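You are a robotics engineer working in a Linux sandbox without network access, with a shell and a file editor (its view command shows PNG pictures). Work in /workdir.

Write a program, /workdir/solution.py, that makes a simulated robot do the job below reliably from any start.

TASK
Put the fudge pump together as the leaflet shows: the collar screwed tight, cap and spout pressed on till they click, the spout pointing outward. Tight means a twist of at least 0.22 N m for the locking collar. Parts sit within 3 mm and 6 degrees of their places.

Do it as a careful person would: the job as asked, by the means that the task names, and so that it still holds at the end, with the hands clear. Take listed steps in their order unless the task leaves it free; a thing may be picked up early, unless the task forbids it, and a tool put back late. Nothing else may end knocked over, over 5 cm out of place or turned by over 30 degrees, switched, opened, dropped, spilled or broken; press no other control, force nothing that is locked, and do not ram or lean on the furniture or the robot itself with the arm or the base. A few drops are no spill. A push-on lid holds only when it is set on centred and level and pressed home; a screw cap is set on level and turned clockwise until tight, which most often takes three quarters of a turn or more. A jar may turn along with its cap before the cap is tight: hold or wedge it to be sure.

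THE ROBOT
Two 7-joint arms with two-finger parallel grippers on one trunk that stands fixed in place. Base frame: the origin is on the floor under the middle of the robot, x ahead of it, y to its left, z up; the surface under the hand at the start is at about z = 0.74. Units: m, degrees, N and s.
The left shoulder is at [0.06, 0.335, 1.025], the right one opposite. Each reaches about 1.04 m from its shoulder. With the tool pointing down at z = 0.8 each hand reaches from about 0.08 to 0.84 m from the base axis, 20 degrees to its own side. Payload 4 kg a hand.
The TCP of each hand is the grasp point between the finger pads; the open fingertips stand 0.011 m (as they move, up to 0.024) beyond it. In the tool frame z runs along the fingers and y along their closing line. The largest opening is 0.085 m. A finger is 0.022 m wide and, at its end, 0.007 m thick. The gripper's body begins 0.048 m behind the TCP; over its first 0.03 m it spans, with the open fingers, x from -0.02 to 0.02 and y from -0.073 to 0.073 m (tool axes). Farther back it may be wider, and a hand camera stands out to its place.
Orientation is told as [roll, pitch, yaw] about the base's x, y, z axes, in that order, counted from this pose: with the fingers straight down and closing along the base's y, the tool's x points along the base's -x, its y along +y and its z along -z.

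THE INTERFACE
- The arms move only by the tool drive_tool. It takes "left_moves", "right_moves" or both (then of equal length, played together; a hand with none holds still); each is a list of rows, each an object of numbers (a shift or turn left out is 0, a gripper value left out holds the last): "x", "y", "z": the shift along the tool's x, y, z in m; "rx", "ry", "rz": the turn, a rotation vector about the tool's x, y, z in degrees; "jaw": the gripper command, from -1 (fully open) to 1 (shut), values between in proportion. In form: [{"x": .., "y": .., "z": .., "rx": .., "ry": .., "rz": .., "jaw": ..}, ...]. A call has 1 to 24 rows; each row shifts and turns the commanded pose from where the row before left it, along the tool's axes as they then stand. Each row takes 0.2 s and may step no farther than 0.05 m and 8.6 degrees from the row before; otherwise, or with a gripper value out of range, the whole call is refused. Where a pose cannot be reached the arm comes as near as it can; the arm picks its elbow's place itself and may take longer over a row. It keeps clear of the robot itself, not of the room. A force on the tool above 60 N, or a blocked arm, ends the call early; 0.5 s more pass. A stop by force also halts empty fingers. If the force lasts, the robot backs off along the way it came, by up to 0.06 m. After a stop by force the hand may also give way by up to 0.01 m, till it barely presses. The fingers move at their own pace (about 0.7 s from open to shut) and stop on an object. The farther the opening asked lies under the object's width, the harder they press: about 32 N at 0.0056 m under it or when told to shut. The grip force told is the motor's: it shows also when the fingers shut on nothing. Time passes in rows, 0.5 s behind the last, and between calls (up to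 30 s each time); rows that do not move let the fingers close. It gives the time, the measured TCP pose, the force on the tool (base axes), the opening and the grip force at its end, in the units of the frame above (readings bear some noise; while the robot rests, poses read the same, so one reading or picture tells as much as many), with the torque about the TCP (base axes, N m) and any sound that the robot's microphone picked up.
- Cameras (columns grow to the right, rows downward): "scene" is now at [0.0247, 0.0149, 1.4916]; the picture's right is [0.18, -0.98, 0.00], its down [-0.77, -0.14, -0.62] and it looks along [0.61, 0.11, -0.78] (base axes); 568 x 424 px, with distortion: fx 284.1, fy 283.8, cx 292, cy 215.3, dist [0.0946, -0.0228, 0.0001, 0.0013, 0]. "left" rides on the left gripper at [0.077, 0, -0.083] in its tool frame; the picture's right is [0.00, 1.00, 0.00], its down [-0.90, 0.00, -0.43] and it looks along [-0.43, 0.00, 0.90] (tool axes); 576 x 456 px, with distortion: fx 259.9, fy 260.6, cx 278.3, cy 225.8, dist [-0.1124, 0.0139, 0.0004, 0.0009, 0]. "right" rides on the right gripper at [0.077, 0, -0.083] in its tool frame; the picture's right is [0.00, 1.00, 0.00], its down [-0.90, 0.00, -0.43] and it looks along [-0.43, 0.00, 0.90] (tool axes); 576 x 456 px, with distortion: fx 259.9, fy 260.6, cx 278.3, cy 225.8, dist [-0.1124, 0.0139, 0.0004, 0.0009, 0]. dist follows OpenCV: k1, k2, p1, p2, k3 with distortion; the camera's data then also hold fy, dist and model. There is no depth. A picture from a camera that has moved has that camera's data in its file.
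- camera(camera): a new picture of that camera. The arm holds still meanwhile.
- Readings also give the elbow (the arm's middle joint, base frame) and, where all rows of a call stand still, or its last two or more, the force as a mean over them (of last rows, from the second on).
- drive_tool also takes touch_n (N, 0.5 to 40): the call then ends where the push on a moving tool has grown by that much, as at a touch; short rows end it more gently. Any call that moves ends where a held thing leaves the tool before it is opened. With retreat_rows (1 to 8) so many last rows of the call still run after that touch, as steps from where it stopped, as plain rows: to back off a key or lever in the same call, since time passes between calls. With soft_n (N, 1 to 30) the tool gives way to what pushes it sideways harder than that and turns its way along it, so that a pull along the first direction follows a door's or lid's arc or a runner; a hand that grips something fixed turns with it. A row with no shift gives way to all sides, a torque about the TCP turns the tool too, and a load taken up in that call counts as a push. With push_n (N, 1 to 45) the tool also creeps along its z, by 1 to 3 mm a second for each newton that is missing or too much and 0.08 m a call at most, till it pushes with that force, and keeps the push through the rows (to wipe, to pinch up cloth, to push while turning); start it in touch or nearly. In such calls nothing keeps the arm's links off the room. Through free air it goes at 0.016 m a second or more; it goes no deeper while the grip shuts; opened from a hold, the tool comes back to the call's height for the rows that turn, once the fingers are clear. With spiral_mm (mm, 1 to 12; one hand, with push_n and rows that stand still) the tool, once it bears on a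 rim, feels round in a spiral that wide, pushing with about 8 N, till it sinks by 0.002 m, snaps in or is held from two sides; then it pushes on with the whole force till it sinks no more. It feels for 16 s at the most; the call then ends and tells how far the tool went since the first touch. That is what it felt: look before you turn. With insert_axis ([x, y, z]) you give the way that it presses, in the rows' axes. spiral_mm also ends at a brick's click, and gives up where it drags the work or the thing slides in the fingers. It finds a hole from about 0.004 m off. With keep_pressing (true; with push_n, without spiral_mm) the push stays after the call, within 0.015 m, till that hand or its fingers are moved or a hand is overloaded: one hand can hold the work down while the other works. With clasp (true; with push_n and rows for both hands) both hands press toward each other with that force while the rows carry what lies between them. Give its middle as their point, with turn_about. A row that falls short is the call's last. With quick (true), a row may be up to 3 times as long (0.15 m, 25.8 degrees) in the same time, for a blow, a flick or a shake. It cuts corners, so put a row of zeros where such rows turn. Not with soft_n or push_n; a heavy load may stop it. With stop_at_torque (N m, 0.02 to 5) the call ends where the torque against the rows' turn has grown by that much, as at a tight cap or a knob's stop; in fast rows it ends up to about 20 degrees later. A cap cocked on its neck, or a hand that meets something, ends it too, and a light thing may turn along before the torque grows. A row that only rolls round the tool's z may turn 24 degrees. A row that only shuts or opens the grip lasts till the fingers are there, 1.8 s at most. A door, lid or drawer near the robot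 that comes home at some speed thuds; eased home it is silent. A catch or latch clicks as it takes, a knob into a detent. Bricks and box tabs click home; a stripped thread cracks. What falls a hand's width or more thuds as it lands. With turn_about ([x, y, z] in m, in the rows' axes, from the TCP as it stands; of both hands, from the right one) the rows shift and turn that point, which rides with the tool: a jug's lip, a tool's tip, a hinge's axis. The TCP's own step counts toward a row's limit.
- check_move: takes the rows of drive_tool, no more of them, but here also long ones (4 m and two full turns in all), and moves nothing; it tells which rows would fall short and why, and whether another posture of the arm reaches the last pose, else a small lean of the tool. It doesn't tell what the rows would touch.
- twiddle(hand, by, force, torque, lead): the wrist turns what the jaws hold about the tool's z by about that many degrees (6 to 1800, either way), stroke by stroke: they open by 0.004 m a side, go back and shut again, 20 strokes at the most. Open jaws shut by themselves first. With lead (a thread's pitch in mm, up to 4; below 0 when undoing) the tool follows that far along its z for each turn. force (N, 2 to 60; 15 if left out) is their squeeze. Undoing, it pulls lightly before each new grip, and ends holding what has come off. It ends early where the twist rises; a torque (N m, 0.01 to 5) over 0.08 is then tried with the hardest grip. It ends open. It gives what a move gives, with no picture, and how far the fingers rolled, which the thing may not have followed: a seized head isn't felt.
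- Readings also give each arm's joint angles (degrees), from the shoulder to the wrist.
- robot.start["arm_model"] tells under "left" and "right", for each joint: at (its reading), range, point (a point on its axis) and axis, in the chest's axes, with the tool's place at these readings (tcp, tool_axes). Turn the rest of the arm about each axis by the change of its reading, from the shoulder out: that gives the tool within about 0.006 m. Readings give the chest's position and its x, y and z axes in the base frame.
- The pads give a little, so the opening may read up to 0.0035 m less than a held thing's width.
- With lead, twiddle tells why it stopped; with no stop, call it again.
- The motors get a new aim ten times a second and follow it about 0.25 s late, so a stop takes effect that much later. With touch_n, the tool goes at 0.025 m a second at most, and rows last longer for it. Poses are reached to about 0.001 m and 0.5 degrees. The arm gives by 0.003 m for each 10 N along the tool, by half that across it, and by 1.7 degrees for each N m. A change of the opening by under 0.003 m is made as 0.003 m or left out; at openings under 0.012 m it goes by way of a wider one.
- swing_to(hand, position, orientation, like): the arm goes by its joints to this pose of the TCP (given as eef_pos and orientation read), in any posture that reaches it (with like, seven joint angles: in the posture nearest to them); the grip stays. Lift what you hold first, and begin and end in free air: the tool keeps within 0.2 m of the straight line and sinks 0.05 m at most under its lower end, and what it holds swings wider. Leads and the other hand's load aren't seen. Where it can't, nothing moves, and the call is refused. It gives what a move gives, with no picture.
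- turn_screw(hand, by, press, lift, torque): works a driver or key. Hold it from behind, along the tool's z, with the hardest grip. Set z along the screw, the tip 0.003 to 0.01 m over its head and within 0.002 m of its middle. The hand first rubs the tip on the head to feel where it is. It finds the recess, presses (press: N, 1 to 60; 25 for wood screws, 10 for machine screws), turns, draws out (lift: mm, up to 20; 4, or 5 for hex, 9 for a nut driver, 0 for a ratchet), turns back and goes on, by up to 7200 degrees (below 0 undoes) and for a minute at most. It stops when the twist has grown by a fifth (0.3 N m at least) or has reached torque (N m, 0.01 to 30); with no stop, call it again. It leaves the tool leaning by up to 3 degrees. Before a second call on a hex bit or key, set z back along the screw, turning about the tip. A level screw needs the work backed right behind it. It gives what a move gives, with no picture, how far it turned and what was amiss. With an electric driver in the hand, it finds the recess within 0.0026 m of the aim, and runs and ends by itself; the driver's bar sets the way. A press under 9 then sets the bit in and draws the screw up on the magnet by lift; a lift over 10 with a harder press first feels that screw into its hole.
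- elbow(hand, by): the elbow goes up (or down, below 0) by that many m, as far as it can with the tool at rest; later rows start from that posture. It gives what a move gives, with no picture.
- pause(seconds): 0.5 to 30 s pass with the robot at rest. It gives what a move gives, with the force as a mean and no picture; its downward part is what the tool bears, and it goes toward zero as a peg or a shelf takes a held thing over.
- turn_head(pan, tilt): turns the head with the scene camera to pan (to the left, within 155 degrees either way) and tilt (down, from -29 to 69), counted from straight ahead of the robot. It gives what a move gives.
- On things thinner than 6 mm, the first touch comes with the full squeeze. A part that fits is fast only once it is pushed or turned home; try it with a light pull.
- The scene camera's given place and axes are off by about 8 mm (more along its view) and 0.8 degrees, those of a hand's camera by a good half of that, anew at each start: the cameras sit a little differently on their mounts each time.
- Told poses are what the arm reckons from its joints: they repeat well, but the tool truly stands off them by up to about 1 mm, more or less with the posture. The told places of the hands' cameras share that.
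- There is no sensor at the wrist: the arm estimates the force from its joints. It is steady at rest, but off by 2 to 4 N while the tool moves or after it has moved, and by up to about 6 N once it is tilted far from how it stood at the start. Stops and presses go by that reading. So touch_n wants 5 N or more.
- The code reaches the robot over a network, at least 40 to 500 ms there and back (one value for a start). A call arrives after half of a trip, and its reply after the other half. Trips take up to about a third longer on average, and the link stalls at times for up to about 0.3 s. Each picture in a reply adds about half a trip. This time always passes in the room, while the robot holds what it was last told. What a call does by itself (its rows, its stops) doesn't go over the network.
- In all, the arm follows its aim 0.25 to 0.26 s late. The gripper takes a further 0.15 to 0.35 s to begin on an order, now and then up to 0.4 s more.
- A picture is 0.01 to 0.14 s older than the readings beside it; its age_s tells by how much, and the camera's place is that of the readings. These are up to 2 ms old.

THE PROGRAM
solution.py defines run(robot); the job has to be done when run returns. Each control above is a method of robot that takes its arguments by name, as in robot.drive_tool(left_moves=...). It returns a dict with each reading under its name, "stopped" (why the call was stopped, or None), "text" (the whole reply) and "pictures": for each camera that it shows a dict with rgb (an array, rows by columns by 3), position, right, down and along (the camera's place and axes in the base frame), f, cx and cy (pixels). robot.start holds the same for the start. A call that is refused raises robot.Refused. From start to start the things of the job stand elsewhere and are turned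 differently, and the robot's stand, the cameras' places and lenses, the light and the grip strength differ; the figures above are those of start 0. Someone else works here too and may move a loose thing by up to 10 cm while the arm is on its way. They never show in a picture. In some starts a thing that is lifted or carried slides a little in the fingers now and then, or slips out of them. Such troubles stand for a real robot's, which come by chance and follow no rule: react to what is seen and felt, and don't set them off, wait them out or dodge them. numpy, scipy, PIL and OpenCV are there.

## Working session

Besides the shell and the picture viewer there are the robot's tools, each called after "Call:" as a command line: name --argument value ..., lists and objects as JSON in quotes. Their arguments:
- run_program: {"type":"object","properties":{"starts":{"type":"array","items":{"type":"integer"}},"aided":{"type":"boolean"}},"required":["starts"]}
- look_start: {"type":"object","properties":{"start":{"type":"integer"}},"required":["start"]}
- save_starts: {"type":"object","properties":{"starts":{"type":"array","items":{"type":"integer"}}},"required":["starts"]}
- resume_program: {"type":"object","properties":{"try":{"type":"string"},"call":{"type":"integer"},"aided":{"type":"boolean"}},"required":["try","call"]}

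Start 0 reads:
time: 0.0
left_eef_pos: [0.5225, 0.1495, 1.0176]
left_orientation: [0.0, 0.0, 0.0]
left_contact_force: [0.0, 0.0, 0.0]
left_moment: [0.0, 0.0, 0.0]
left_gripper_width: 0.0852
left_finger_force: 0.1
left_joint angles: [-0.3, 31.6, -37.2, 75.5, 18.9, 78.9, 143.7]
left_elbow: [0.2769, 0.3379, 1.3849]
right_eef_pos: [0.4785, -0.2563, 1.0205]
right_orientation: [0.3, 0.0, -0.1]
right_contact_force: [0.0, 0.0, 0.0]
right_moment: [0.0, 0.0, 0.0]
right_gripper_width: 0.0852
right_finger_force: 0.0
right_joint angles: [-33.1, 33.4, -70.6, 89.0, 31.5, 80.1, 140.0]
right_elbow: [0.2441, -0.4621, 1.3789]
chest position: [0.0001, 0.0002, 1.0249]
chest axes: [[1.0, -0.0004, 0.0], [0.0004, 1.0, 0.0], [0.0, 0.0, 1.0]]
head pan, tilt: [10.4, 51.5]
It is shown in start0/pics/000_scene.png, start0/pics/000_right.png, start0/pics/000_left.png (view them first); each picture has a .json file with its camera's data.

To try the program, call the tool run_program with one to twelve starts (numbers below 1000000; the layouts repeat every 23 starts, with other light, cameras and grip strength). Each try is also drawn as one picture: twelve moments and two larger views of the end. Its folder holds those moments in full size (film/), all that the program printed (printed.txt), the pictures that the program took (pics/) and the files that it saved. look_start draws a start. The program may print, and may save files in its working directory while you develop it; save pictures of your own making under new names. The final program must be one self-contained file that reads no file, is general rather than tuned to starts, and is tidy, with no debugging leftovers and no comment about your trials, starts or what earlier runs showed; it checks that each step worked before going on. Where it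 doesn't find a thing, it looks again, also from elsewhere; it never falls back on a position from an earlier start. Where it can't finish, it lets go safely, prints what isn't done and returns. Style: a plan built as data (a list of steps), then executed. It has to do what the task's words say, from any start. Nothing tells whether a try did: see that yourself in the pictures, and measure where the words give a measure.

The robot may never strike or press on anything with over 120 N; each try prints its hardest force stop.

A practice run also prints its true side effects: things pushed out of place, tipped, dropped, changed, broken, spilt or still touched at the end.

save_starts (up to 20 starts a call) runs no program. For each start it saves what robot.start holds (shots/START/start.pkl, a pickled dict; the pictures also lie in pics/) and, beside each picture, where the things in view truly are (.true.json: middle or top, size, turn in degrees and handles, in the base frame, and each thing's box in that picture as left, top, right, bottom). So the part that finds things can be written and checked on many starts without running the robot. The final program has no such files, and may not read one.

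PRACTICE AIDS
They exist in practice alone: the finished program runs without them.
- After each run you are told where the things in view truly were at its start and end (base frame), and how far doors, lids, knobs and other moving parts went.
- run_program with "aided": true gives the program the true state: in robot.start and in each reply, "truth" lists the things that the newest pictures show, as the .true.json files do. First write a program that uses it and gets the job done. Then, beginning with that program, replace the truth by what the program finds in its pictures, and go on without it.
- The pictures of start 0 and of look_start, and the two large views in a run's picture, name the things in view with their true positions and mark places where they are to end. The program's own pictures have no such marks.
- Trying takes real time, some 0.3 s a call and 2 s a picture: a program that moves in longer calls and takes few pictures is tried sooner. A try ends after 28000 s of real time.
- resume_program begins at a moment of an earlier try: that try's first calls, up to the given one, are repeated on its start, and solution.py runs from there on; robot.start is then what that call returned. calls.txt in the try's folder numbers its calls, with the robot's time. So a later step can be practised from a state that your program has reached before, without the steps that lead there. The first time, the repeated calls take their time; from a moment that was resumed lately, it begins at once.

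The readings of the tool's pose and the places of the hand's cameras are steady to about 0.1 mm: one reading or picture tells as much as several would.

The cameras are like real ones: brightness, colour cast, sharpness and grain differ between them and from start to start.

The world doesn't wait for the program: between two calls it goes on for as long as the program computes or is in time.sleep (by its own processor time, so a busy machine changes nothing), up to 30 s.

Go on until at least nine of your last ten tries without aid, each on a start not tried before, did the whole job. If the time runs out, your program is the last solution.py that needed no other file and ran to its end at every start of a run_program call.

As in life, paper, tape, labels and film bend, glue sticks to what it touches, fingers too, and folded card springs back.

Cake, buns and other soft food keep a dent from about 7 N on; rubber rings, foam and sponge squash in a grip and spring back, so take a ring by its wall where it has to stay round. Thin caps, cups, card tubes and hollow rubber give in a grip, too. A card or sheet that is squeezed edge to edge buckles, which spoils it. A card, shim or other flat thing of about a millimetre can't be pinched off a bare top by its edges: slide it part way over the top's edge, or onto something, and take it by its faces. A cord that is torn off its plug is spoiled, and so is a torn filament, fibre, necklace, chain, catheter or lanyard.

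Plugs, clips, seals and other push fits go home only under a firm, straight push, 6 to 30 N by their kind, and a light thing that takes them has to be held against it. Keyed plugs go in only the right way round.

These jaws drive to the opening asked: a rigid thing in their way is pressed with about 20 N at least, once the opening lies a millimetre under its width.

```bash
cd /workdir; ls -laR . | head -50; cat start0/pics/*.json; nproc; python3 -c "import numpy, scipy, cv2, PIL; print(numpy.__version__, scipy.__version__, cv2.__version__, PIL.__version__)"
```

```text
.:
total 16
drwxr-xr-x  4 agent agent 4096 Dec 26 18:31 .
drwxr-xr-x 22 root  root  4096 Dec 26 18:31 ..
drwxr-xr-x  2 agent agent 4096 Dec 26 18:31 pics
drwxr-xr-x  3 agent agent 4096 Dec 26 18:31 start0

./pics:
total 8
drwxr-xr-x 2 agent agent 4096 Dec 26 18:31 .
drwxr-xr-x 4 agent agent 4096 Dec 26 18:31 ..

./start0:
total 12
drwxr-xr-x 3 agent agent 4096 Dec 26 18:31 .
drwxr-xr-x 4 agent agent 4096 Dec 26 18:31 ..
drwxr-xr-x 2 agent agent 4096 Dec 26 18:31 pics

./start0/pics:
total 1004
drwxr-xr-x 2 agent agent   4096 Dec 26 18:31 .
drwxr-xr-x 3 agent agent   4096 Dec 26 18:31 ..
-rw-r--r-- 1 agent agent    272 Jan  1  1970 000_left.json
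-rw-r--r-- 1 agent agent 392690 Jan  1  1970 000_left.png
-rw-r--r-- 1 agent agent    272 Jan  1  1970 000_right.json
-rw-r--r-- 1 agent agent 309832 Jan  1  1970 000_right.png
-rw-r--r-- 1 agent agent    274 Jan  1  1970 000_scene.json
-rw-r--r-- 1 agent agent 301293 Jan  1  1970 000_scene.png
{"position": [0.445, 0.1503, 1.1001], "right": [0.0011, 1.0, 0.0009], "down": [0.9032, -0.0014, 0.4293], "along": [0.4293, 0.0003, -0.9032], "f": 259.9, "cx": 278.3, "cy": 225.8, "fy": 260.6, "dist": [-0.1124, 0.0139, 0.0004, 0.0009, 0], "model": "radial", "age_s": 0.044}{"position": [0.4022, -0.2562, 1.1033], "right": [0.0032, 1.0, 0.007], "down": [0.9034, -0.0059, 0.4286], "along": [0.4287, 0.005, -0.9034], "f": 259.9, "cx": 278.3, "cy": 225.8, "fy": 260.6, "dist": [-0.1124, 0.0139, 0.0004, 0.0009, 0], "model": "radial", "age_s": 0.039}{"position": [0.0247, 0.0149, 1.4916], "right": [0.1807, -0.9835, 0.0], "down": [-0.77, -0.1415, -0.6221], "along": [0.6119, 0.1124, -0.7829], "f": 284.1, "cx": 292.0, "cy": 215.3, "fy": 283.8, "dist": [0.0946, -0.0228, 0.0001, 0.0013, 0], "model": "radial", "age_s": 0.052}2
2.3.5 1.16.1 4.12.0 12.3.0
```

View /workdir/start0/pics/000_scene.png

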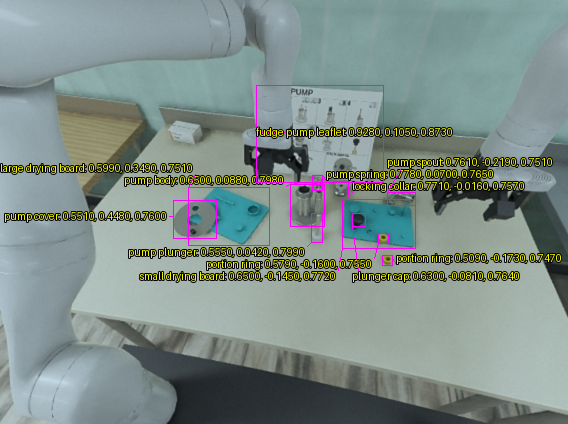

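View /workdir/start0/pics/000_left.png

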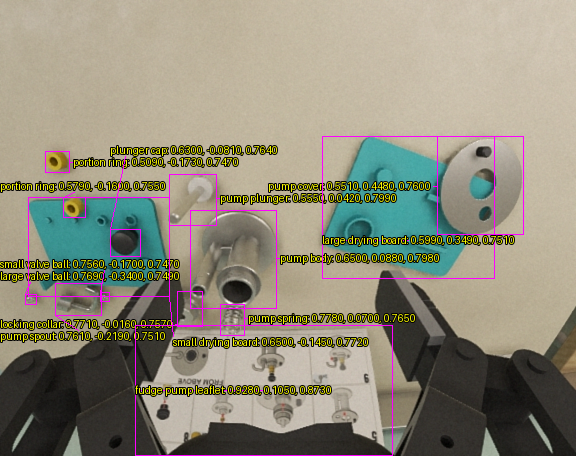

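View /workdir/start0/pics/000_right.png

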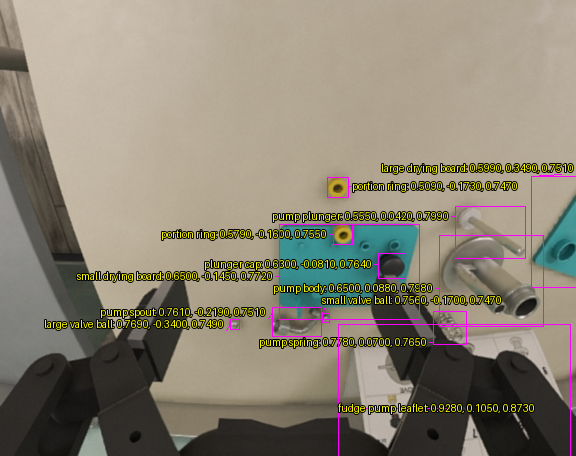

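Call:
save_starts --starts '[0,1,2,3,4,5,6,7,8,9,10,11]'

```text
shots/0: start.pkl, pics/000_scene.true.json, pics/000_right.true.json, pics/000_left.true.json
shots/1: start.pkl, pics/000_scene.true.json, pics/000_right.true.json, pics/000_left.true.json
shots/2: start.pkl, pics/000_scene.true.json, pics/000_right.true.json, pics/000_left.true.json
shots/3: start.pkl, pics/000_scene.true.json, pics/000_right.true.json, pics/000_left.true.json
shots/4: start.pkl, pics/000_scene.true.json, pics/000_right.true.json, pics/000_left.true.json
shots/5: start.pkl, pics/000_scene.true.json, pics/000_right.true.json, pics/000_left.true.json
shots/6: start.pkl, pics/000_scene.true.json, pics/000_right.true.json, pics/000_left.true.json
shots/7: start.pkl, pics/000_scene.true.json, pics/000_right.true.json, pics/000_left.true.json
shots/8: start.pkl, pics/000_scene.true.json, pics/000_right.true.json, pics/000_left.true.json
shots/9: start.pkl, pics/000_scene.true.json, pics/000_right.true.json, pics/000_left.true.json
shots/10: start.pkl, pics/000_scene.true.json, pics/000_right.true.json, pics/000_left.true.json
shots/11: start.pkl, pics/000_scene.true.json, pics/000_right.true.json, pics/000_left.true.json
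```

Call:
save_starts --starts '[12,13,14,15,16,17,18,19,20,21,22]'

```text
shots/12: start.pkl, pics/000_scene.true.json, pics/000_right.true.json, pics/000_left.true.json
shots/13: start.pkl, pics/000_scene.true.json, pics/000_right.true.json, pics/000_left.true.json
shots/14: start.pkl, pics/000_scene.true.json, pics/000_right.true.json, pics/000_left.true.json
shots/15: start.pkl, pics/000_scene.true.json, pics/000_right.true.json, pics/000_left.true.json
shots/16: start.pkl, pics/000_scene.true.json, pics/000_right.true.json, pics/000_left.true.json
shots/17: start.pkl, pics/000_scene.true.json, pics/000_right.true.json, pics/000_left.true.json
shots/18: start.pkl, pics/000_scene.true.json, pics/000_right.true.json, pics/000_left.true.json
shots/19: start.pkl, pics/000_scene.true.json, pics/000_right.true.json, pics/000_left.true.json
shots/20: start.pkl, pics/000_scene.true.json, pics/000_right.true.json, pics/000_left.true.json
shots/21: start.pkl, pics/000_scene.true.json, pics/000_right.true.json, pics/000_left.true.json
shots/22: start.pkl, pics/000_scene.true.json, pics/000_right.true.json, pics/000_left.true.json
```

```bash
cd /workdir; ls shots/0 shots/0/pics; cat shots/0/pics/000_scene.true.json; echo; cat shots/0/pics/000_left.true.json; python3 -c "
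import pickle
d=pickle.load(open('shots/0/start.pkl','rb'))
for k,v in d.items():
    if k=='pictures':
        for c,p in v.items(): print(c,{a:(b if a!='rgb' else b.shape) for a,b in p.items()})
    else: print(k,':',v)
"
```

```text
shots/0:
pics
start.pkl

shots/0/pics:
000_left.json
000_left.png
000_left.true.json
000_right.json
000_right.png
000_right.true.json
000_scene.json
000_scene.png
000_scene.true.json
{"time_s": 0.0, "things": [{"name": "large valve ball", "centre": [0.769, -0.34, 0.749], "size": [0.018, 0.018, 0.018], "yaw": -157.0, "tilt": 0, "foot_top_z": [0.74, 0.758]}, {"name": "pump spring", "centre": [0.778, 0.07, 0.765], "size": [0.034, 0.034, 0.05], "yaw": -88.0, "tilt": 0, "foot_top_z": [0.74, 0.79], "box": [312, 175, 322, 190]}, {"name": "pump plunger", "centre": [0.555, 0.042, 0.799], "size": [0.034, 0.034, 0.118], "yaw": 102.0, "tilt": 0, "foot_top_z": [0.74, 0.858], "box": [311, 213, 322, 242]}, {"name": "pump cover", "centre": [0.551, 0.448, 0.76], "size": [0.14, 0.14, 0.019], "yaw": 18.0, "tilt": 9, "foot_top_z": [0.736, 0.785], "box": [173, 200, 216, 238]}, {"name": "portion ring", "centre": [0.509, -0.173, 0.747], "size": [0.026, 0.026, 0.014], "yaw": 51.0, "tilt": 0, "foot_top_z": [0.74, 0.754], "box": [382, 255, 392, 265]}, {"name": "portion ring", "centre": [0.579, -0.16, 0.755], "size": [0.026, 0.026, 0.014], "yaw": 176.0, "tilt": 0, "foot_top_z": [0.748, 0.762], "box": [378, 233, 388, 243]}, {"name": "small valve ball", "centre": [0.756, -0.17, 0.747], "size": [0.014, 0.014, 0.014], "yaw": -149.0, "tilt": 0, "foot_top_z": [0.74, 0.754]}, {"name": "locking collar", "centre": [0.771, -0.016, 0.757], "size": [0.054, 0.054, 0.034], "yaw": -35.0, "tilt": 0, "foot_top_z": [0.74, 0.774], "box": [333, 181, 348, 197]}, {"name": "plunger cap",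 "centre": [0.63, -0.081, 0.764], "size": [0.038, 0.038, 0.033], "yaw": -57.0, "tilt": 0, "foot_top_z": [0.748, 0.781], "box": [352, 213, 365, 226]}, {"name": "pump spout", "centre": [0.761, -0.219, 0.751], "size": [0.077, 0.029, 0.07], "yaw": 149.0, "tilt": 101, "foot_top_z": [0.73, 0.772], "box": [387, 192, 415, 205]}, {"name": "pump body", "centre": [0.65, 0.088, 0.798], "size": [0.116, 0.116, 0.116], "yaw": -90.0, "tilt": 0, "foot_top_z": [0.74, 0.856], "box": [290, 184, 324, 226]}, {"name": "small drying board", "centre": [0.65, -0.145, 0.772], "size": [0.22, 0.16, 0.064], "yaw": -90.0, "tilt": 0, "foot_top_z": [0.74, 0.804], "box": [342, 199, 415, 248]}, {"name": "large drying board", "centre": [0.599, 0.349, 0.751], "size": [0.23, 0.17, 0.022], "yaw": -107.0, "tilt": 0, "foot_top_z": [0.74, 0.762], "box": [188, 187, 269, 245]}, {"name": "fudge pump leaflet", "centre": [0.928, 0.105, 0.873], "size": [0.42, 0.193, 0.265], "yaw": -89.0, "tilt": 0, "foot_top_z": [0.74, 1.005], "box": [256, 85, 383, 182]}]}
{"time_s": 0.0, "things": [{"name": "large valve ball", "centre": [0.769, -0.34, 0.749], "size": [0.018, 0.018, 0.018], "yaw": -157.0, "tilt": 0, "foot_top_z": [0.74, 0.758], "box": [25, 294, 36, 304]}, {"name": "pump spring", "centre": [0.778, 0.07, 0.765], "size": [0.034, 0.034, 0.05], "yaw": -88.0, "tilt": 0, "foot_top_z": [0.74, 0.79], "box": [220, 304, 244, 335]}, {"name": "pump plunger", "centre": [0.555, 0.042, 0.799], "size": [0.034, 0.034, 0.118], "yaw": 102.0, "tilt": 0, "foot_top_z": [0.74, 0.858], "box": [169, 174, 216, 225]}, {"name": "pump cover", "centre": [0.551, 0.448, 0.76], "size": [0.14, 0.14, 0.019], "yaw": 18.0, "tilt": 9, "foot_top_z": [0.736, 0.785], "box": [437, 136, 523, 234]}, {"name": "portion ring", "centre": [0.509, -0.173, 0.747], "size":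 [0.026, 0.026, 0.014], "yaw": 51.0, "tilt": 0, "foot_top_z": [0.74, 0.754], "box": [45, 151, 69, 172]}, {"name": "portion ring", "centre": [0.579, -0.16, 0.755], "size": [0.026, 0.026, 0.014], "yaw": 176.0, "tilt": 0, "foot_top_z": [0.748, 0.762], "box": [63, 197, 85, 217]}, {"name": "small valve ball", "centre": [0.756, -0.17, 0.747], "size": [0.014, 0.014, 0.014], "yaw": -149.0, "tilt": 0, "foot_top_z": [0.74, 0.754], "box": [100, 292, 109, 301]}, {"name": "locking collar", "centre": [0.771, -0.016, 0.757], "size": [0.054, 0.054, 0.034], "yaw": -35.0, "tilt": 0, "foot_top_z": [0.74, 0.774], "box": [177, 291, 202, 326]}, {"name": "plunger cap", "centre": [0.63, -0.081, 0.764], "size": [0.038, 0.038, 0.033], "yaw": -57.0, "tilt": 0, "foot_top_z": [0.748, 0.781], "box": [110, 229, 140, 256]}, {"name": "pump spout", "centre": [0.761, -0.219, 0.751], "size": [0.077, 0.029, 0.07], "yaw": 149.0, "tilt": 101, "foot_top_z": [0.73, 0.772], "box": [55, 283, 101, 315]}, {"name": "pump body", "centre": [0.65, 0.088, 0.798], "size": [0.116, 0.116, 0.116], "yaw": -90.0, "tilt": 0, "foot_top_z": [0.74, 0.856], "box": [190, 210, 276, 308]}, {"name": "small drying board", "centre": [0.65, -0.145, 0.772], "size": [0.22, 0.16, 0.064], "yaw": -90.0, "tilt": 0, "foot_top_z": [0.74, 0.804], "box": [28, 197, 169, 296]}, {"name": "large drying board", "centre": [0.599, 0.349, 0.751], "size": [0.23, 0.17, 0.022], "yaw": -107.0, "tilt": 0, "foot_top_z": [0.74, 0.762], "box": [322, 136, 494, 278]}, {"name": "fudge pump leaflet", "centre": [0.928, 0.105, 0.873], "size": [0.42, 0.193, 0.265], "yaw": -89.0, "tilt": 0, "foot_top_z": [0.74, 1.005], "box": [135, 325, 392, 455]}]}stopped : None
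text : time: 0.0
left_eef_pos: [0.5225, 0.1495, 1.0176]
left_orientation: [0.0, 0.0, 0.0]
left_contact_force: [0.0, 0.0, 0.0]
left_moment: [0.0, 0.0, 0.0]
left_gripper_width: 0.0852
left_finger_force: 0.1
left_joint angles: [-0.3, 31.6, -37.2, 75.5, 18.9, 78.9, 143.7]
left_elbow: [0.2769, 0.3379, 1.3849]
right_eef_pos: [0.4785, -0.2563, 1.0205]
right_orientation: [0.3, 0.0, -0.1]
right_contact_force: [0.0, 0.0, 0.0]
right_moment: [0.0, 0.0, 0.0]
right_gripper_width: 0.0852
right_finger_force: 0.0
right_joint angles: [-33.1, 33.4, -70.6, 89.0, 31.5, 80.1, 140.0]
right_elbow: [0.2441, -0.4621, 1.3789]
chest position: [0.0001, 0.0002, 1.0249]
chest axes: [[1.0, -0.0004, 0.0], [0.0004, 1.0, 0.0], [0.0, 0.0, 1.0]]
head pan, tilt: [10.4, 51.5]
time : 0.0
left_eef_pos : [0.5225, 0.1495, 1.0176]
left_orientation : [0.0, 0.0, 0.0]
left_contact_force : [0.0, 0.0, 0.0]
left_moment : [0.0, 0.0, 0.0]
left_gripper_width : 0.0852
left_finger_force : 0.1
left_joint angles : [-0.3, 31.6, -37.2, 75.5, 18.9, 78.9, 143.7]
left_elbow : [0.2769, 0.3379, 1.3849]
right_eef_pos : [0.4785, -0.2563, 1.0205]
right_orientation : [0.3, 0.0, -0.1]
right_contact_force : [0.0, 0.0, 0.0]
right_moment : [0.0, 0.0, 0.0]
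right_gripper_width : 0.0852
right_finger_force : 0.0
right_joint angles : [-33.1, 33.4, -70.6, 89.0, 31.5, 80.1, 140.0]
right_elbow : [0.2441, -0.4621, 1.3789]
chest position : [0.0001, 0.0002, 1.0249]
chest axes : [[1.0, -0.0004, 0.0], [0.0004, 1.0, 0.0], [0.0, 0.0, 1.0]]
head pan, tilt : [10.4, 51.5]
scene {'position': array([0.0247, 0.0149, 1.4916]), 'right': array([ 0.1807, -0.9835,  0.    ]), 'down': array([-0.77  , -0.1415, -0.6221]), 'along': array([ 0.6119,  0.1124, -0.7829]), 'f': 284.1, 'cx': 292.0, 'cy': 215.3, 'fy': 283.8, 'dist': array([ 0.0946, -0.0228,  0.0001,  0.0013,  0.    ]), 'model': 'radial', 'age_s': 0.052, 'rgb': (424, 568, 3)}
right {'position': array([ 0.4022, -0.2562,  1.1033]), 'right': array([0.0032, 1.    , 0.007 ]), 'down': array([ 0.9034, -0.0059,  0.4286]), 'along': array([ 0.4287,  0.005 , -0.9034]), 'f': 259.9, 'cx': 278.3, 'cy': 225.8, 'fy': 260.6, 'dist': array([-0.1124,  0.0139,  0.0004,  0.0009,  0.    ]), 'model': 'radial', 'age_s': 0.039, 'rgb': (456, 576, 3)}
left {'position': array([0.445 , 0.1503, 1.1001]), 'right': array([1.1e-03, 1.0e+00, 9.0e-04]), 'down': array([ 0.9032, -0.0014,  0.4293]), 'along': array([ 4.293e-01,  3.000e-04, -9.032e-01]), 'f': 259.9, 'cx': 278.3, 'cy': 225.8, 'fy': 260.6, 'dist': array([-0.1124,  0.0139,  0.0004,  0.0009,  0.    ]), 'model': 'radial', 'age_s': 0.044, 'rgb': (456, 576, 3)}
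arm_model : {'left': {'at': [-0.33, 31.62, -37.25, 75.51, 18.86, 78.94, 143.68], 'range': [[-175.0, 175.0], [-126.0, 126.0], [-175.0, 175.0], [2.0, 145.0], [-175.0, 175.0], [-117.0, 117.0], [-175.0, 175.0]], 'point': [[0.06, 0.33, -0.1284], [0.06, 0.3354, 0.0], [0.1702, 0.3424, 0.1792], [0.2772, 0.3379, 0.3603], [0.4388, 0.2117, 0.3225], [0.5225, 0.1499, 0.3023], [0.5225, 0.1497, 0.1349]], 'axis': [[0.0, 0.0, -1.0], [-0.0058, 1.0, 0.0], [0.5242, 0.003, 0.8516], [0.5108, 0.799, -0.3173], [0.7909, -0.5814, -0.191], [0.5923, 0.8057, 0.0001], [0.0007, -0.0004, -1.0]], 'slides': [False, False, False, False, False, False, False], 'tcp': [0.5226, 0.1497, -0.0072], 'tool_axes': [[-1.0, 0.0001, -0.0007], [0.0001, 1.0, -0.0004], [0.0007, -0.0004, -1.0]]}, 'right': {'at': [-33.09, 33.37, -70.56, 88.98, 31.5, 80.13, 139.98], 'range': [[-175.0, 175.0], [-126.0, 126.0], [-175.0, 175.0], [2.0, 145.0], [-175.0, 175.0], [-117.0, 117.0], [-175.0, 175.0]], 'point': [[0.06, -0.33, -0.1284], [0.0571, -0.3345, 0.0], [0.1505, -0.403, 0.1757], [0.2445, -0.4617, 0.3547], [0.3989, -0.3252, 0.323], [0.4789, -0.2581, 0.3052], [0.4787, -0.257, 0.1377]], 'axis': [[0.0, 0.0, 1.0], [0.5459, 0.8378, 0.0], [-0.4609, 0.3003, -0.8351], [-0.4782, 0.7087, 0.5187], [-0.7557, -0.6329, 0.1681], [-0.6415, 0.7671, 0.0042], [0.0001, -0.0054, 1.0]], 'slides': [False, False, False, False, False, False, False], 'tcp': [0.4787, -0.2562, -0.0043], 'tool_axes': [[-1.0, 0.002, 0.0001], [0.002, 1.0, 0.0054], [-0.0001, 0.0054, -1.0]]}}
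```

```bash
cd /workdir; cat > dump.py <<'E'
import json,glob,pickle
for s in range(23):
    th={}
    for c in ['scene','left','right']:
        for t in json.load(open(f'shots/{s}/pics/000_{c}.true.json'))['things']:
            th[(t['name'],tuple(t['centre']))]=t
    d=pickle.load(open(f'shots/{s}/start.pkl','rb'))
    print('==',s,d['left_eef_pos'],d['right_eef_pos'],d['head pan, tilt'])
    for k,t in sorted(th.items()):
        print('  %-20s'%t['name'],t['centre'],t['size'],'yaw',t['yaw'],'tilt',t['tilt'],t['foot_top_z'],{a:b for a,b in t.items() if a not in('name','centre','size','yaw','tilt','foot_top_z','box')} or '')
E
python3 dump.py | head -190
```

```text
== 0 [0.5225, 0.1495, 1.0176] [0.4785, -0.2563, 1.0205] [10.4, 51.5]
  fudge pump leaflet   [0.928, 0.105, 0.873] [0.42, 0.193, 0.265] yaw -89.0 tilt 0 [0.74, 1.005] 
  large drying board   [0.599, 0.349, 0.751] [0.23, 0.17, 0.022] yaw -107.0 tilt 0 [0.74, 0.762] 
  large valve ball     [0.769, -0.34, 0.749] [0.018, 0.018, 0.018] yaw -157.0 tilt 0 [0.74, 0.758] 
  locking collar       [0.771, -0.016, 0.757] [0.054, 0.054, 0.034] yaw -35.0 tilt 0 [0.74, 0.774] 
  plunger cap          [0.63, -0.081, 0.764] [0.038, 0.038, 0.033] yaw -57.0 tilt 0 [0.748, 0.781] 
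  portion ring         [0.509, -0.173, 0.747] [0.026, 0.026, 0.014] yaw 51.0 tilt 0 [0.74, 0.754] 
  portion ring         [0.579, -0.16, 0.755] [0.026, 0.026, 0.014] yaw 176.0 tilt 0 [0.748, 0.762] 
  pump body            [0.65, 0.088, 0.798] [0.116, 0.116, 0.116] yaw -90.0 tilt 0 [0.74, 0.856] 
  pump cover           [0.551, 0.448, 0.76] [0.14, 0.14, 0.019] yaw 18.0 tilt 9 [0.736, 0.785] 
  pump plunger         [0.555, 0.042, 0.799] [0.034, 0.034, 0.118] yaw 102.0 tilt 0 [0.74, 0.858] 
  pump spout           [0.761, -0.219, 0.751] [0.077, 0.029, 0.07] yaw 149.0 tilt 101 [0.73, 0.772] 
  pump spring          [0.778, 0.07, 0.765] [0.034, 0.034, 0.05] yaw -88.0 tilt 0 [0.74, 0.79] 
  small drying board   [0.65, -0.145, 0.772] [0.22, 0.16, 0.064] yaw -90.0 tilt 0 [0.74, 0.804] 
  small valve ball     [0.756, -0.17, 0.747] [0.014, 0.014, 0.014] yaw -149.0 tilt 0 [0.74, 0.754] Traceback (most recent call last):
  File "/workdir/dump.py", line 8, in <module>
    print('==',s,d['left_eef_pos'],d['right_eef_pos'],d['head pan, tilt'])
                                                      ~^^^^^^^^^^^^^^^^^^
KeyError: 'head pan, tilt'
```

```bash
cd /workdir; python3 dump.py | tail -n +191
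```

```text
Traceback (most recent call last):
  File "/workdir/dump.py", line 8, in <module>
    print('==',s,d['left_eef_pos'],d['right_eef_pos'],d['head pan, tilt'])
                                                      ~^^^^^^^^^^^^^^^^^^
KeyError: 'head pan, tilt'
```

```bash
cd /workdir; sed -i "s/d\['head pan, tilt'\]/d.get('head pan, tilt')/" dump.py; python3 dump.py | head -180 | tail -n +16; python3 -c "
import pickle
d=pickle.load(open('shots/1/start.pkl','rb'));print(d['text'])"
```

```text
== 1 [0.5296, 0.2764, 1.0117] [0.4335, -0.1524, 1.0528] None
  large drying board   [0.675, 0.365, 0.751] [0.23, 0.17, 0.022] yaw -87.0 tilt 0 [0.74, 0.762] 
  large valve ball     [0.598, -0.004, 0.749] [0.018, 0.018, 0.018] yaw -172.0 tilt 0 [0.74, 0.758] 
  locking collar       [0.781, -0.238, 0.757] [0.054, 0.054, 0.034] yaw -122.0 tilt 0 [0.74, 0.774] 
  plunger cap          [0.626, -0.175, 0.764] [0.038, 0.038, 0.033] yaw 12.0 tilt 0 [0.748, 0.781] 
  portion ring         [0.532, 0.154, 0.747] [0.026, 0.026, 0.014] yaw -98.0 tilt 0 [0.74, 0.754] 
  portion ring         [0.79, 0.049, 0.747] [0.026, 0.026, 0.014] yaw 40.0 tilt 0 [0.74, 0.754] 
  pump body            [0.65, 0.088, 0.798] [0.116, 0.116, 0.116] yaw -90.0 tilt 0 [0.74, 0.856] 
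  pump cover           [0.651, 0.436, 0.765] [0.14, 0.14, 0.019] yaw 161.0 tilt 0 [0.756, 0.775] 
  pump plunger         [0.535, 0.259, 0.799] [0.034, 0.034, 0.118] yaw 71.0 tilt 0 [0.74, 0.858] 
  pump spout           [0.52, -0.084, 0.751] [0.077, 0.029, 0.07] yaw -13.0 tilt 101 [0.73, 0.772] 
  pump spring          [0.779, -0.032, 0.765] [0.034, 0.034, 0.05] yaw -163.0 tilt 0 [0.74, 0.79] 
  small drying board   [0.65, -0.145, 0.772] [0.22, 0.16, 0.064] yaw -90.0 tilt 0 [0.74, 0.804] 
  small valve ball     [0.503, -0.018, 0.747] [0.014, 0.014, 0.014] yaw -33.0 tilt 0 [0.74, 0.754] 
== 2 [0.5195, 0.1596, 1.0188] [0.4814, -0.2525, 1.0549] [6.4, 50.2]
  large drying board   [0.681, 0.331, 0.751] [0.23, 0.17, 0.022] yaw -74.0 tilt 0 [0.74, 0.762] 
  large valve ball     [0.704, -0.198, 0.757] [0.018, 0.018, 0.018] yaw 36.0 tilt 0 [0.748, 0.766] 
  locking collar       [0.525, -0.113, 0.757] [0.054, 0.054, 0.034] yaw 176.0 tilt 0 [0.74, 0.774] 
  plunger cap          [0.488, -0.185, 0.757] [0.038, 0.038, 0.033] yaw -177.0 tilt 0 [0.74, 0.773] 
  portion ring         [0.706, -0.249, 0.755] [0.026, 0.026, 0.014] yaw 35.0 tilt 0 [0.748, 0.762] 
  portion ring         [0.788, 0.01, 0.747] [0.026, 0.026, 0.014] yaw 33.0 tilt 0 [0.74, 0.754] 
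  pump body            [0.65, 0.038, 0.798] [0.116, 0.116, 0.116] yaw -90.0 tilt 0 [0.74, 0.856] 
  pump cover           [0.626, 0.395, 0.764] [0.14, 0.14, 0.019] yaw -116.0 tilt 7 [0.743, 0.784] 
  pump plunger         [0.758, 0.138, 0.799] [0.034, 0.034, 0.118] yaw 176.0 tilt 0 [0.74, 0.858] 
  pump spout           [0.664, -0.115, 0.761] [0.077, 0.029, 0.07] yaw 106.0 tilt 92 [0.744, 0.778] 
  pump spring          [0.485, 0.072, 0.765] [0.034, 0.034, 0.05] yaw -61.0 tilt 0 [0.74, 0.79] 
  small drying board   [0.678, -0.187, 0.772] [0.22, 0.16, 0.064] yaw -81.0 tilt 0 [0.74, 0.804] 
  small valve ball     [0.659, 0.124, 0.747] [0.014, 0.014, 0.014] yaw -76.0 tilt 0 [0.74, 0.754] 
== 3 [0.5308, 0.1177, 1.0223] [0.4733, -0.2664, 1.0366] None
  large drying board   [0.701, 0.233, 0.751] [0.23, 0.17, 0.022] yaw -83.0 tilt 0 [0.74, 0.762] 
  large valve ball     [0.645, -0.209, 0.757] [0.018, 0.018, 0.018] yaw -80.0 tilt 0 [0.748, 0.766] 
  locking collar       [0.402, -0.076, 0.757] [0.054, 0.054, 0.034] yaw -73.0 tilt 0 [0.74, 0.774] 
  plunger cap          [0.749, 0.048, 0.757] [0.038, 0.038, 0.033] yaw 23.0 tilt 0 [0.74, 0.773] 
  portion ring         [0.499, -0.289, 0.747] [0.026, 0.026, 0.014] yaw 75.0 tilt 0 [0.74, 0.754] 
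  portion ring         [0.614, -0.387, 0.747] [0.026, 0.026, 0.014] yaw 85.0 tilt 0 [0.74, 0.754] 
  pump body            [0.65, -0.012, 0.798] [0.116, 0.116, 0.116] yaw -90.0 tilt 0 [0.74, 0.856] 
  pump cover           [0.764, 0.302, 0.761] [0.14, 0.14, 0.019] yaw 94.0 tilt 9 [0.74, 0.782] 
  pump plunger         [0.485, 0.069, 0.799] [0.034, 0.034, 0.118] yaw 144.0 tilt 0 [0.74, 0.858] 
  pump spout           [0.51, -0.082, 0.751] [0.077, 0.029, 0.07] yaw -150.0 tilt 101 [0.73, 0.772] 
  pump spring          [0.444, 0.216, 0.765] [0.034, 0.034, 0.05] yaw 106.0 tilt 0 [0.74, 0.79] 
  small drying board   [0.65, -0.245, 0.772] [0.22, 0.16, 0.064] yaw -90.0 tilt 0 [0.74, 0.804] 
  small valve ball     [0.763, -0.151, 0.747] [0.014, 0.014, 0.014] yaw 2.0 tilt 0 [0.74, 0.754] 
== 4 [0.4301, 0.1642, 1.0809] [0.5012, -0.2107, 1.0379] None
  large drying board   [0.565, 0.303, 0.751] [0.23, 0.17, 0.022] yaw -105.0 tilt 0 [0.74, 0.762] 
  large valve ball     [0.476, -0.07, 0.749] [0.018, 0.018, 0.018] yaw -161.0 tilt 0 [0.74, 0.758] 
  locking collar       [0.797, -0.181, 0.757] [0.054, 0.054, 0.034] yaw 16.0 tilt 0 [0.74, 0.774] 
  plunger cap          [0.754, -0.033, 0.757] [0.038, 0.038, 0.033] yaw 30.0 tilt 0 [0.74, 0.773] 
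  portion ring         [0.447, 0.018, 0.747] [0.026, 0.026, 0.014] yaw 86.0 tilt 0 [0.74, 0.754] 
  portion ring         [0.519, 0.046, 0.747] [0.026, 0.026, 0.014] yaw 64.0 tilt 0 [0.74, 0.754] 
  pump body            [0.65, 0.038, 0.798] [0.116, 0.116, 0.116] yaw -90.0 tilt 0 [0.74, 0.856] 
  pump cover           [0.572, 0.446, 0.758] [0.14, 0.14, 0.019] yaw 115.0 tilt 7 [0.736, 0.78] 
  pump plunger         [0.47, 0.259, 0.807] [0.034, 0.034, 0.118] yaw -121.0 tilt 0 [0.748, 0.866] 
  pump spout           [0.755, -0.31, 0.756] [0.077, 0.029, 0.07] yaw -160.0 tilt 103 [0.725, 0.787] 
  pump spring          [0.537, 0.135, 0.756] [0.034, 0.034, 0.05] yaw 164.0 tilt 90 [0.732, 0.78] 
  small drying board   [0.65, -0.195, 0.772] [0.22, 0.16, 0.064] yaw -90.0 tilt 0 [0.74, 0.804] 
  small valve ball     [0.709, -0.239, 0.755] [0.014, 0.014, 0.014] yaw 106.0 tilt 0 [0.748, 0.762] 
== 5 [0.446, 0.1121, 1.0906] [0.4434, -0.3143, 1.0728] None
  large valve ball     [0.713, -0.294, 0.749] [0.018, 0.018, 0.018] yaw 3.0 tilt 0 [0.74, 0.758] 
  locking collar       [0.783, 0.021, 0.757] [0.054, 0.054, 0.034] yaw -10.0 tilt 0 [0.74, 0.774] 
  plunger cap          [0.559, -0.301, 0.757] [0.038, 0.038, 0.033] yaw 58.0 tilt 0 [0.74, 0.773] 
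  portion ring         [0.768, -0.184, 0.747] [0.026, 0.026, 0.014] yaw -147.0 tilt 0 [0.74, 0.754] 
  portion ring         [0.865, -0.189, 0.747] [0.026, 0.026, 0.014] yaw 141.0 tilt 0 [0.74, 0.754] 
  pump body            [0.65, 0.088, 0.798] [0.116, 0.116, 0.116] yaw -90.0 tilt 0 [0.74, 0.856] 
  pump cover           [0.727, 0.421, 0.763] [0.14, 0.14, 0.019] yaw 167.0 tilt 11 [0.74, 0.785] 
  pump plunger         [0.61, 0.309, 0.807] [0.034, 0.034, 0.118] yaw -160.0 tilt 0 [0.748, 0.866] 
  pump spout           [0.506, -0.214, 0.751] [0.077, 0.029, 0.07] yaw -175.0 tilt 101 [0.73, 0.772] 
  pump spring          [0.55, 0.364, 0.765] [0.034, 0.034, 0.05] yaw -72.0 tilt 0 [0.74, 0.79] 
  small drying board   [0.65, -0.145, 0.772] [0.22, 0.16, 0.064] yaw -90.0 tilt 0 [0.74, 0.804] 
  small valve ball     [0.678, -0.269, 0.747] [0.014, 0.014, 0.014] yaw -32.0 tilt 0 [0.74, 0.754] 
== 6 [0.374, 0.0414, 1.0352] [0.4761, -0.3674, 1.0968] [0.8, 49.5]
  large valve ball     [0.652, -0.291, 0.757] [0.018, 0.018, 0.018] yaw 115.0 tilt 0 [0.748, 0.766] 
  locking collar       [0.85, -0.195, 0.757] [0.054, 0.054, 0.034] yaw 5.0 tilt 0 [0.74, 0.774] 
  plunger cap          [0.608, -0.343, 0.757] [0.038, 0.038, 0.033] yaw -88.0 tilt 0 [0.74, 0.773] 
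  portion ring         [0.559, -0.105, 0.747] [0.026, 0.026, 0.014] yaw -167.0 tilt 0 [0.74, 0.754] 
  portion ring         [0.612, -0.132, 0.752] [0.026, 0.026, 0.014] yaw -112.0 tilt 27 [0.738, 0.766] 
  pump body            [0.7, 0.038, 0.798] [0.116, 0.116, 0.116] yaw -90.0 tilt 0 [0.74, 0.856] 
  pump cover           [0.607, 0.347, 0.758] [0.14, 0.14, 0.019] yaw 104.0 tilt 7 [0.739, 0.777] 
  pump plunger         [0.604, 0.014, 0.799] [0.034, 0.034, 0.118] yaw 25.0 tilt 0 [0.74, 0.858] 
  pump spout           [0.705, -0.262, 0.759] [0.077, 0.029, 0.07] yaw -55.0 tilt 101 [0.738, 0.78] 
  pump spring          [0.828, 0.132, 0.765] [0.034, 0.034, 0.05] yaw 79.0 tilt 0 [0.74, 0.79] 
  small valve ball     [0.657, -0.244, 0.755] [0.014, 0.014, 0.014] yaw 23.0 tilt 0 [0.748, 0.762] 
== 7 [0.5002, 0.2123, 1.014] [0.4384, -0.139, 1.0807] [3.5, 48.4]
  large drying board   [0.733, 0.32, 0.751] [0.23, 0.17, 0.022] yaw -84.0 tilt 0 [0.74, 0.762] 
  large valve ball     [0.577, 0.116, 0.749] [0.018, 0.018, 0.018] yaw -134.0 tilt 0 [0.74, 0.758] 
  locking collar       [0.802, -0.028, 0.761] [0.054, 0.054, 0.034] yaw -150.0 tilt 10 [0.738, 0.784] 
  plunger cap          [0.586, -0.244, 0.757] [0.038, 0.038, 0.033] yaw -52.0 tilt 0 [0.74, 0.773] 
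  portion ring         [0.548, -0.111, 0.747] [0.026, 0.026, 0.014] yaw -110.0 tilt 0 [0.74, 0.754] 
  portion ring         [0.572, -0.062, 0.747] [0.026, 0.026, 0.014] yaw -19.0 tilt 0 [0.74, 0.754] 
  pump body            [0.7, 0.088, 0.798] [0.116, 0.116, 0.116] yaw -90.0 tilt 0 [0.74, 0.856] 
  pump cover           [0.784, 0.396, 0.762] [0.14, 0.14, 0.019] yaw -89.0 tilt 10 [0.74, 0.785] 
  pump plunger         [0.569, 0.29, 0.799] [0.034, 0.034, 0.118] yaw -130.0 tilt 0 [0.74, 0.858] 
  pump spout           [0.783, -0.28, 0.755] [0.077, 0.029, 0.07] yaw -83.0 tilt 100 [0.727, 0.782] 
  pump spring          [0.595, 0.05, 0.765] [0.034, 0.034, 0.05] yaw -42.0 tilt 0 [0.74, 0.79] 
  small drying board   [0.722, -0.153, 0.772] [0.22, 0.16, 0.064] yaw -92.0 tilt 0 [0.74, 0.804] 
  small valve ball     [0.742, -0.167, 0.755] [0.014, 0.014, 0.014] yaw -116.0 tilt 160 [0.745, 0.765] 
== 8 [0.4347, 0.1506, 1.1047] [0.4891, -0.2383, 1.0105] [-3.4, 54.4]
  large drying board   [0.602, 0.26, 0.751] [0.23, 0.17, 0.022] yaw -111.0 tilt 0 [0.74, 0.762] 
  large valve ball     [0.555, 0.078, 0.749] [0.018, 0.018, 0.018] yaw -144.0 tilt 0 [0.74, 0.758] 
  locking collar       [0.767, -0.065, 0.757] [0.054, 0.054, 0.034] yaw 122.0 tilt 0 [0.74, 0.774] 
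  plunger cap          [0.539, -0.429, 0.757] [0.038, 0.038, 0.033] yaw 178.0 tilt 0 [0.74, 0.773] 
  portion ring         [0.497, -0.06, 0.747] [0.026, 0.026, 0.014] yaw 144.0 tilt 0 [0.74, 0.754] 
  portion ring         [0.549, -0.041, 0.747] [0.026, 0.026, 0.014] yaw 162.0 tilt 0 [0.74, 0.754] 
  pump body            [0.65, -0.012, 0.798] [0.116, 0.116, 0.116] yaw -90.0 tilt 0 [0.74, 0.856] 
  pump cover           [0.614, 0.289, 0.765] [0.14, 0.14, 0.019] yaw 72.0 tilt 0 [0.756, 0.775] 
  pump plunger         [0.415, 0.229, 0.752] [0.034, 0.034, 0.118] yaw -105.0 tilt 96 [0.722, 0.783] 
  pump spout           [0.75, -0.332, 0.754] [0.077, 0.029, 0.07] yaw -75.0 tilt 91 [0.739, 0.769] 
  pump spring          [0.501, 0.028, 0.765] [0.034, 0.034, 0.05] yaw -72.0 tilt 0 [0.74, 0.79] 
  small drying board   [0.65, -0.245, 0.772] [0.22, 0.16, 0.064] yaw -90.0 tilt 0 [0.74, 0.804] 
  small valve ball     [0.598, 0.077, 0.747] [0.014, 0.014, 0.014] yaw 149.0 tilt 0 [0.74, 0.754] 
== 9 [0.4696, 0.273, 1.0153] [0.4518, -0.086, 1.0866] None
  large drying board   [0.692, 0.395, 0.751] [0.23, 0.17, 0.022] yaw -86.0 tilt 0 [0.74, 0.762] 
  large valve ball     [0.721, 0.034, 0.749] [0.018, 0.018, 0.018] yaw -164.0 tilt 0 [0.74, 0.758] 
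  locking collar       [0.581, -0.3, 0.757] [0.054, 0.054, 0.034] yaw 64.0 tilt 0 [0.74, 0.774] 
  plunger cap          [0.513, 0.001, 0.764] [0.038, 0.038, 0.033] yaw -82.0 tilt 0 [0.748, 0.781] 
  portion ring         [0.508, -0.092, 0.755] [0.026, 0.026, 0.014] yaw 21.0 tilt 0 [0.748, 0.762] 
  portion ring         [0.51, 0.119, 0.747] [0.026, 0.026, 0.014] yaw 153.0 tilt 0 [0.74, 0.754] 
  pump body            [0.65, 0.138, 0.798] [0.116, 0.116, 0.116] yaw -90.0 tilt 0 [0.74, 0.856] 
  pump cover           [0.694, 0.47, 0.765] [0.14, 0.14, 0.019] yaw -1.0 tilt 0 [0.756, 0.775] 
  pump plunger         [0.719, 0.289, 0.807] [0.034, 0.034, 0.118] yaw 39.0 tilt 0 [0.748, 0.866] 
  pump spout           [0.62, -0.156, 0.754] [0.077, 0.029, 0.07] yaw 120.0 tilt 103 [0.727, 0.78] 
  pump spring          [0.527, 0.268, 0.765] [0.034, 0.034, 0.05] yaw -34.0 tilt 0 [0.74, 0.79] 
  small drying board   [0.526, -0.07, 0.772] [0.22, 0.16, 0.064] yaw -80.0 tilt 0 [0.74, 0.804] 
  small valve ball     [0.546, 0.172, 0.747] [0.014, 0.014, 0.014] yaw -151.0 tilt 0 [0.74, 0.754] 
== 10 [0.518, 0.1644, 1.0148] [0.4218, -0.1835, 1.1008] None
  fudge pump leaflet   [0.927, 0.182, 0.873] [0.42, 0.193, 0.265] yaw -97.0 tilt 0 [0.74, 1.005] 
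  large drying board   [0.612, 0.312, 0.751] [0.23, 0.17, 0.022] yaw -89.0 tilt 0 [0.74, 0.762] 
  large valve ball     [0.776, -0.057, 0.749] [0.018, 0.018, 0.018] yaw 104.0 tilt 0 [0.74, 0.758] 
  locking collar       [0.831, -0.094, 0.757] [0.054, 0.054, 0.034] yaw -2.0 tilt 0 [0.74, 0.774] 
  plunger cap          [0.466, -0.213, 0.757] [0.038, 0.038, 0.033] yaw -44.0 tilt 0 [0.74, 0.773] 
  portion ring         [0.462, -0.292, 0.747] [0.026, 0.026, 0.014] yaw 159.0 tilt 0 [0.74, 0.754] 
  portion ring         [0.486, -0.009, 0.747] [0.026, 0.026, 0.014] yaw -165.0 tilt 0 [0.74, 0.754] 
  pump body            [0.65, 0.088, 0.798] [0.116, 0.116, 0.116] yaw -90.0 tilt 0 [0.74, 0.856] 
  pump cover           [0.508, 0.358, 0.758] [0.14, 0.14, 0.019] yaw -46.0 tilt 7 [0.737, 0.779] 
  pump plunger         [0.571, 0.101, 0.752] [0.034, 0.034, 0.118] yaw 180.0 tilt 96 [0.725, 0.779] 
  pump spout           [0.75, -0.248, 0.756] [0.077, 0.029, 0.07] yaw 12.0 tilt 112 [0.729, 0.782] 
  pump spring          [0.753, 0.192, 0.765] [0.034, 0.034, 0.05] yaw 167.0 tilt 0 [0.74, 0.79] 
  small drying board   [0.65, -0.145, 0.772] [0.22, 0.16, 0.064] yaw -90.0 tilt 0 [0.74, 0.804] 
  small valve ball     [0.545, -0.017, 0.747] [0.014, 0.014, 0.014] yaw 81.0 tilt 0 [0.74, 0.754] 
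== 11 [0.537, 0.0795, 1.003] [0.4615, -0.4234, 1.089] [-8.1, 51.7]
  fudge pump leaflet   [0.916, -0.096, 0.873] [0.42, 0.193, 0.265] yaw -82.0 tilt 0 [0.74, 1.005] 
  large drying board   [0.645, 0.184, 0.751] [0.23, 0.17, 0.022] yaw -91.0 tilt 0 [0.74, 0.762] 
  large valve ball     [0.429, -0.433, 0.749] [0.018, 0.018, 0.018] yaw -11.0 tilt 0 [0.74, 0.758] 
  locking collar       [0.453, -0.179, 0.757] [0.054, 0.054, 0.034] yaw 103.0 tilt 0 [0.74, 0.774] 
  plunger cap          [0.43, -0.257, 0.757] [0.038, 0.038, 0.033] yaw -80.0 tilt 0 [0.74, 0.773] 
  portion ring         [0.526, -0.423, 0.747] [0.026, 0.026, 0.014] yaw -80.0 tilt 0 [0.74, 0.754] 
  portion ring         [0.816, -0.366, 0.747] [0.026, 0.026, 0.014] yaw 15.0 tilt 0 [0.74, 0.754] 
  pump body            [0.65, -0.062, 0.798] [0.116, 0.116, 0.116] yaw -90.0 tilt 0 [0.74, 0.856] 
  pump cover           [0.731, 0.277, 0.759] [0.14, 0.14, 0.019] yaw 0.0 tilt 8 [0.737, 0.781] 
  pump plunger         [0.759, 0.168, 0.799] [0.034, 0.034, 0.118] yaw -172.0 tilt 0 [0.74, 0.858] 
  pump spout           [0.647, -0.336, 0.759] [0.077, 0.029, 0.07] yaw 149.0 tilt 101 [0.738, 0.78] 
  pump spring          [0.451, 0.124, 0.765] [0.034, 0.034, 0.05] yaw -126.0 tilt 0 [0.74, 0.79] 
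  small drying board   [0.662, -0.257, 0.772] [0.22, 0.16, 0.064] yaw -87.0 tilt 0 [0.74, 0.804] 
  small valve ball     [0.755, -0.293, 0.747] [0.014, 0.014, 0.014] yaw 165.0 tilt 0 [0.74, 0.754] 
== 12 [0.5373, 0.0821, 1.0165] [0.4669, -0.278, 1.044] [-0.1, 51.4]
  fudge pump leaflet   [0.913, -0.028, 0.873] [0.42, 0.193, 0.265] yaw -98.0 tilt 0 [0.74, 1.005] 
  large drying board   [0.59, 0.228, 0.751] [0.23, 0.17, 0.022] yaw -90.0 tilt 0 [0.74, 0.762] 
  large valve ball     [0.495, 0.003, 0.749] [0.018, 0.018, 0.018] yaw -13.0 tilt 0 [0.74, 0.758] 
  locking collar       [0.52, -0.068, 0.757] [0.054, 0.054, 0.034] yaw 60.0 tilt 0 [0.74, 0.774] 
  plunger cap          [0.645, -0.407, 0.757] [0.038, 0.038, 0.033] yaw -97.0 tilt 0 [0.74, 0.773] 
  portion ring         [0.466, -0.199, 0.747] [0.026, 0.026, 0.014] yaw 127.0 tilt 0 [0.74, 0.754] 
  portion ring         [0.497, -0.277, 0.747] [0.026, 0.026, 0.014] yaw -68.0 tilt 0 [0.74, 0.754] 
  pump body            [0.65, -0.012, 0.798] [0.116, 0.116, 0.116] yaw -90.0 tilt 0 [0.74, 0.856] 
  pump cover           [0.65, 0.309, 0.762] [0.14, 0.14, 0.019] yaw -72.0 tilt 9 [0.739, 0.785] 
  pump plunger         [0.768, 0.179, 0.752] [0.034, 0.034, 0.118] yaw -85.0 tilt 96 [0.722, 0.782] 
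  pump spout           [0.674, -0.274, 0.762] [0.077, 0.029, 0.07] yaw -26.0 tilt 103 [0.734, 0.791] 
time: 0.0
left_eef_pos: [0.5296, 0.2764, 1.0117]
left_orientation: [0.1, -0.1, 0.1]
left_contact_force: [0.0, 0.0, 0.0]
left_moment: [0.0, 0.0, 0.0]
left_gripper_width: 0.0853
left_finger_force: 0.1
left_joint angles: [-31.1, 41.9, -72.7, 81.0, 39.9, 85.4, 139.9]
left_elbow: [0.2918, 0.4807, 1.342]
right_eef_pos: [0.4335, -0.1524, 1.0528]
right_orientation: [0.0, 0.0, 0.0]
right_contact_force: [0.0, 0.0, 0.0]
right_moment: [0.0, 0.0, 0.0]
right_gripper_width: 0.0853
right_finger_force: 0.0
right_joint angles: [-7.0, 20.3, -45.6, 86.9, 14.6, 78.9, 140.4]
right_elbow: [0.2001, -0.3549, 1.4211]
chest position: [-0.0, 0.0, 1.0248]
chest axes: [[1.0, -0.0004, 0.0], [0.0004, 1.0, 0.0], [0.0, 0.0, 1.0]]
```

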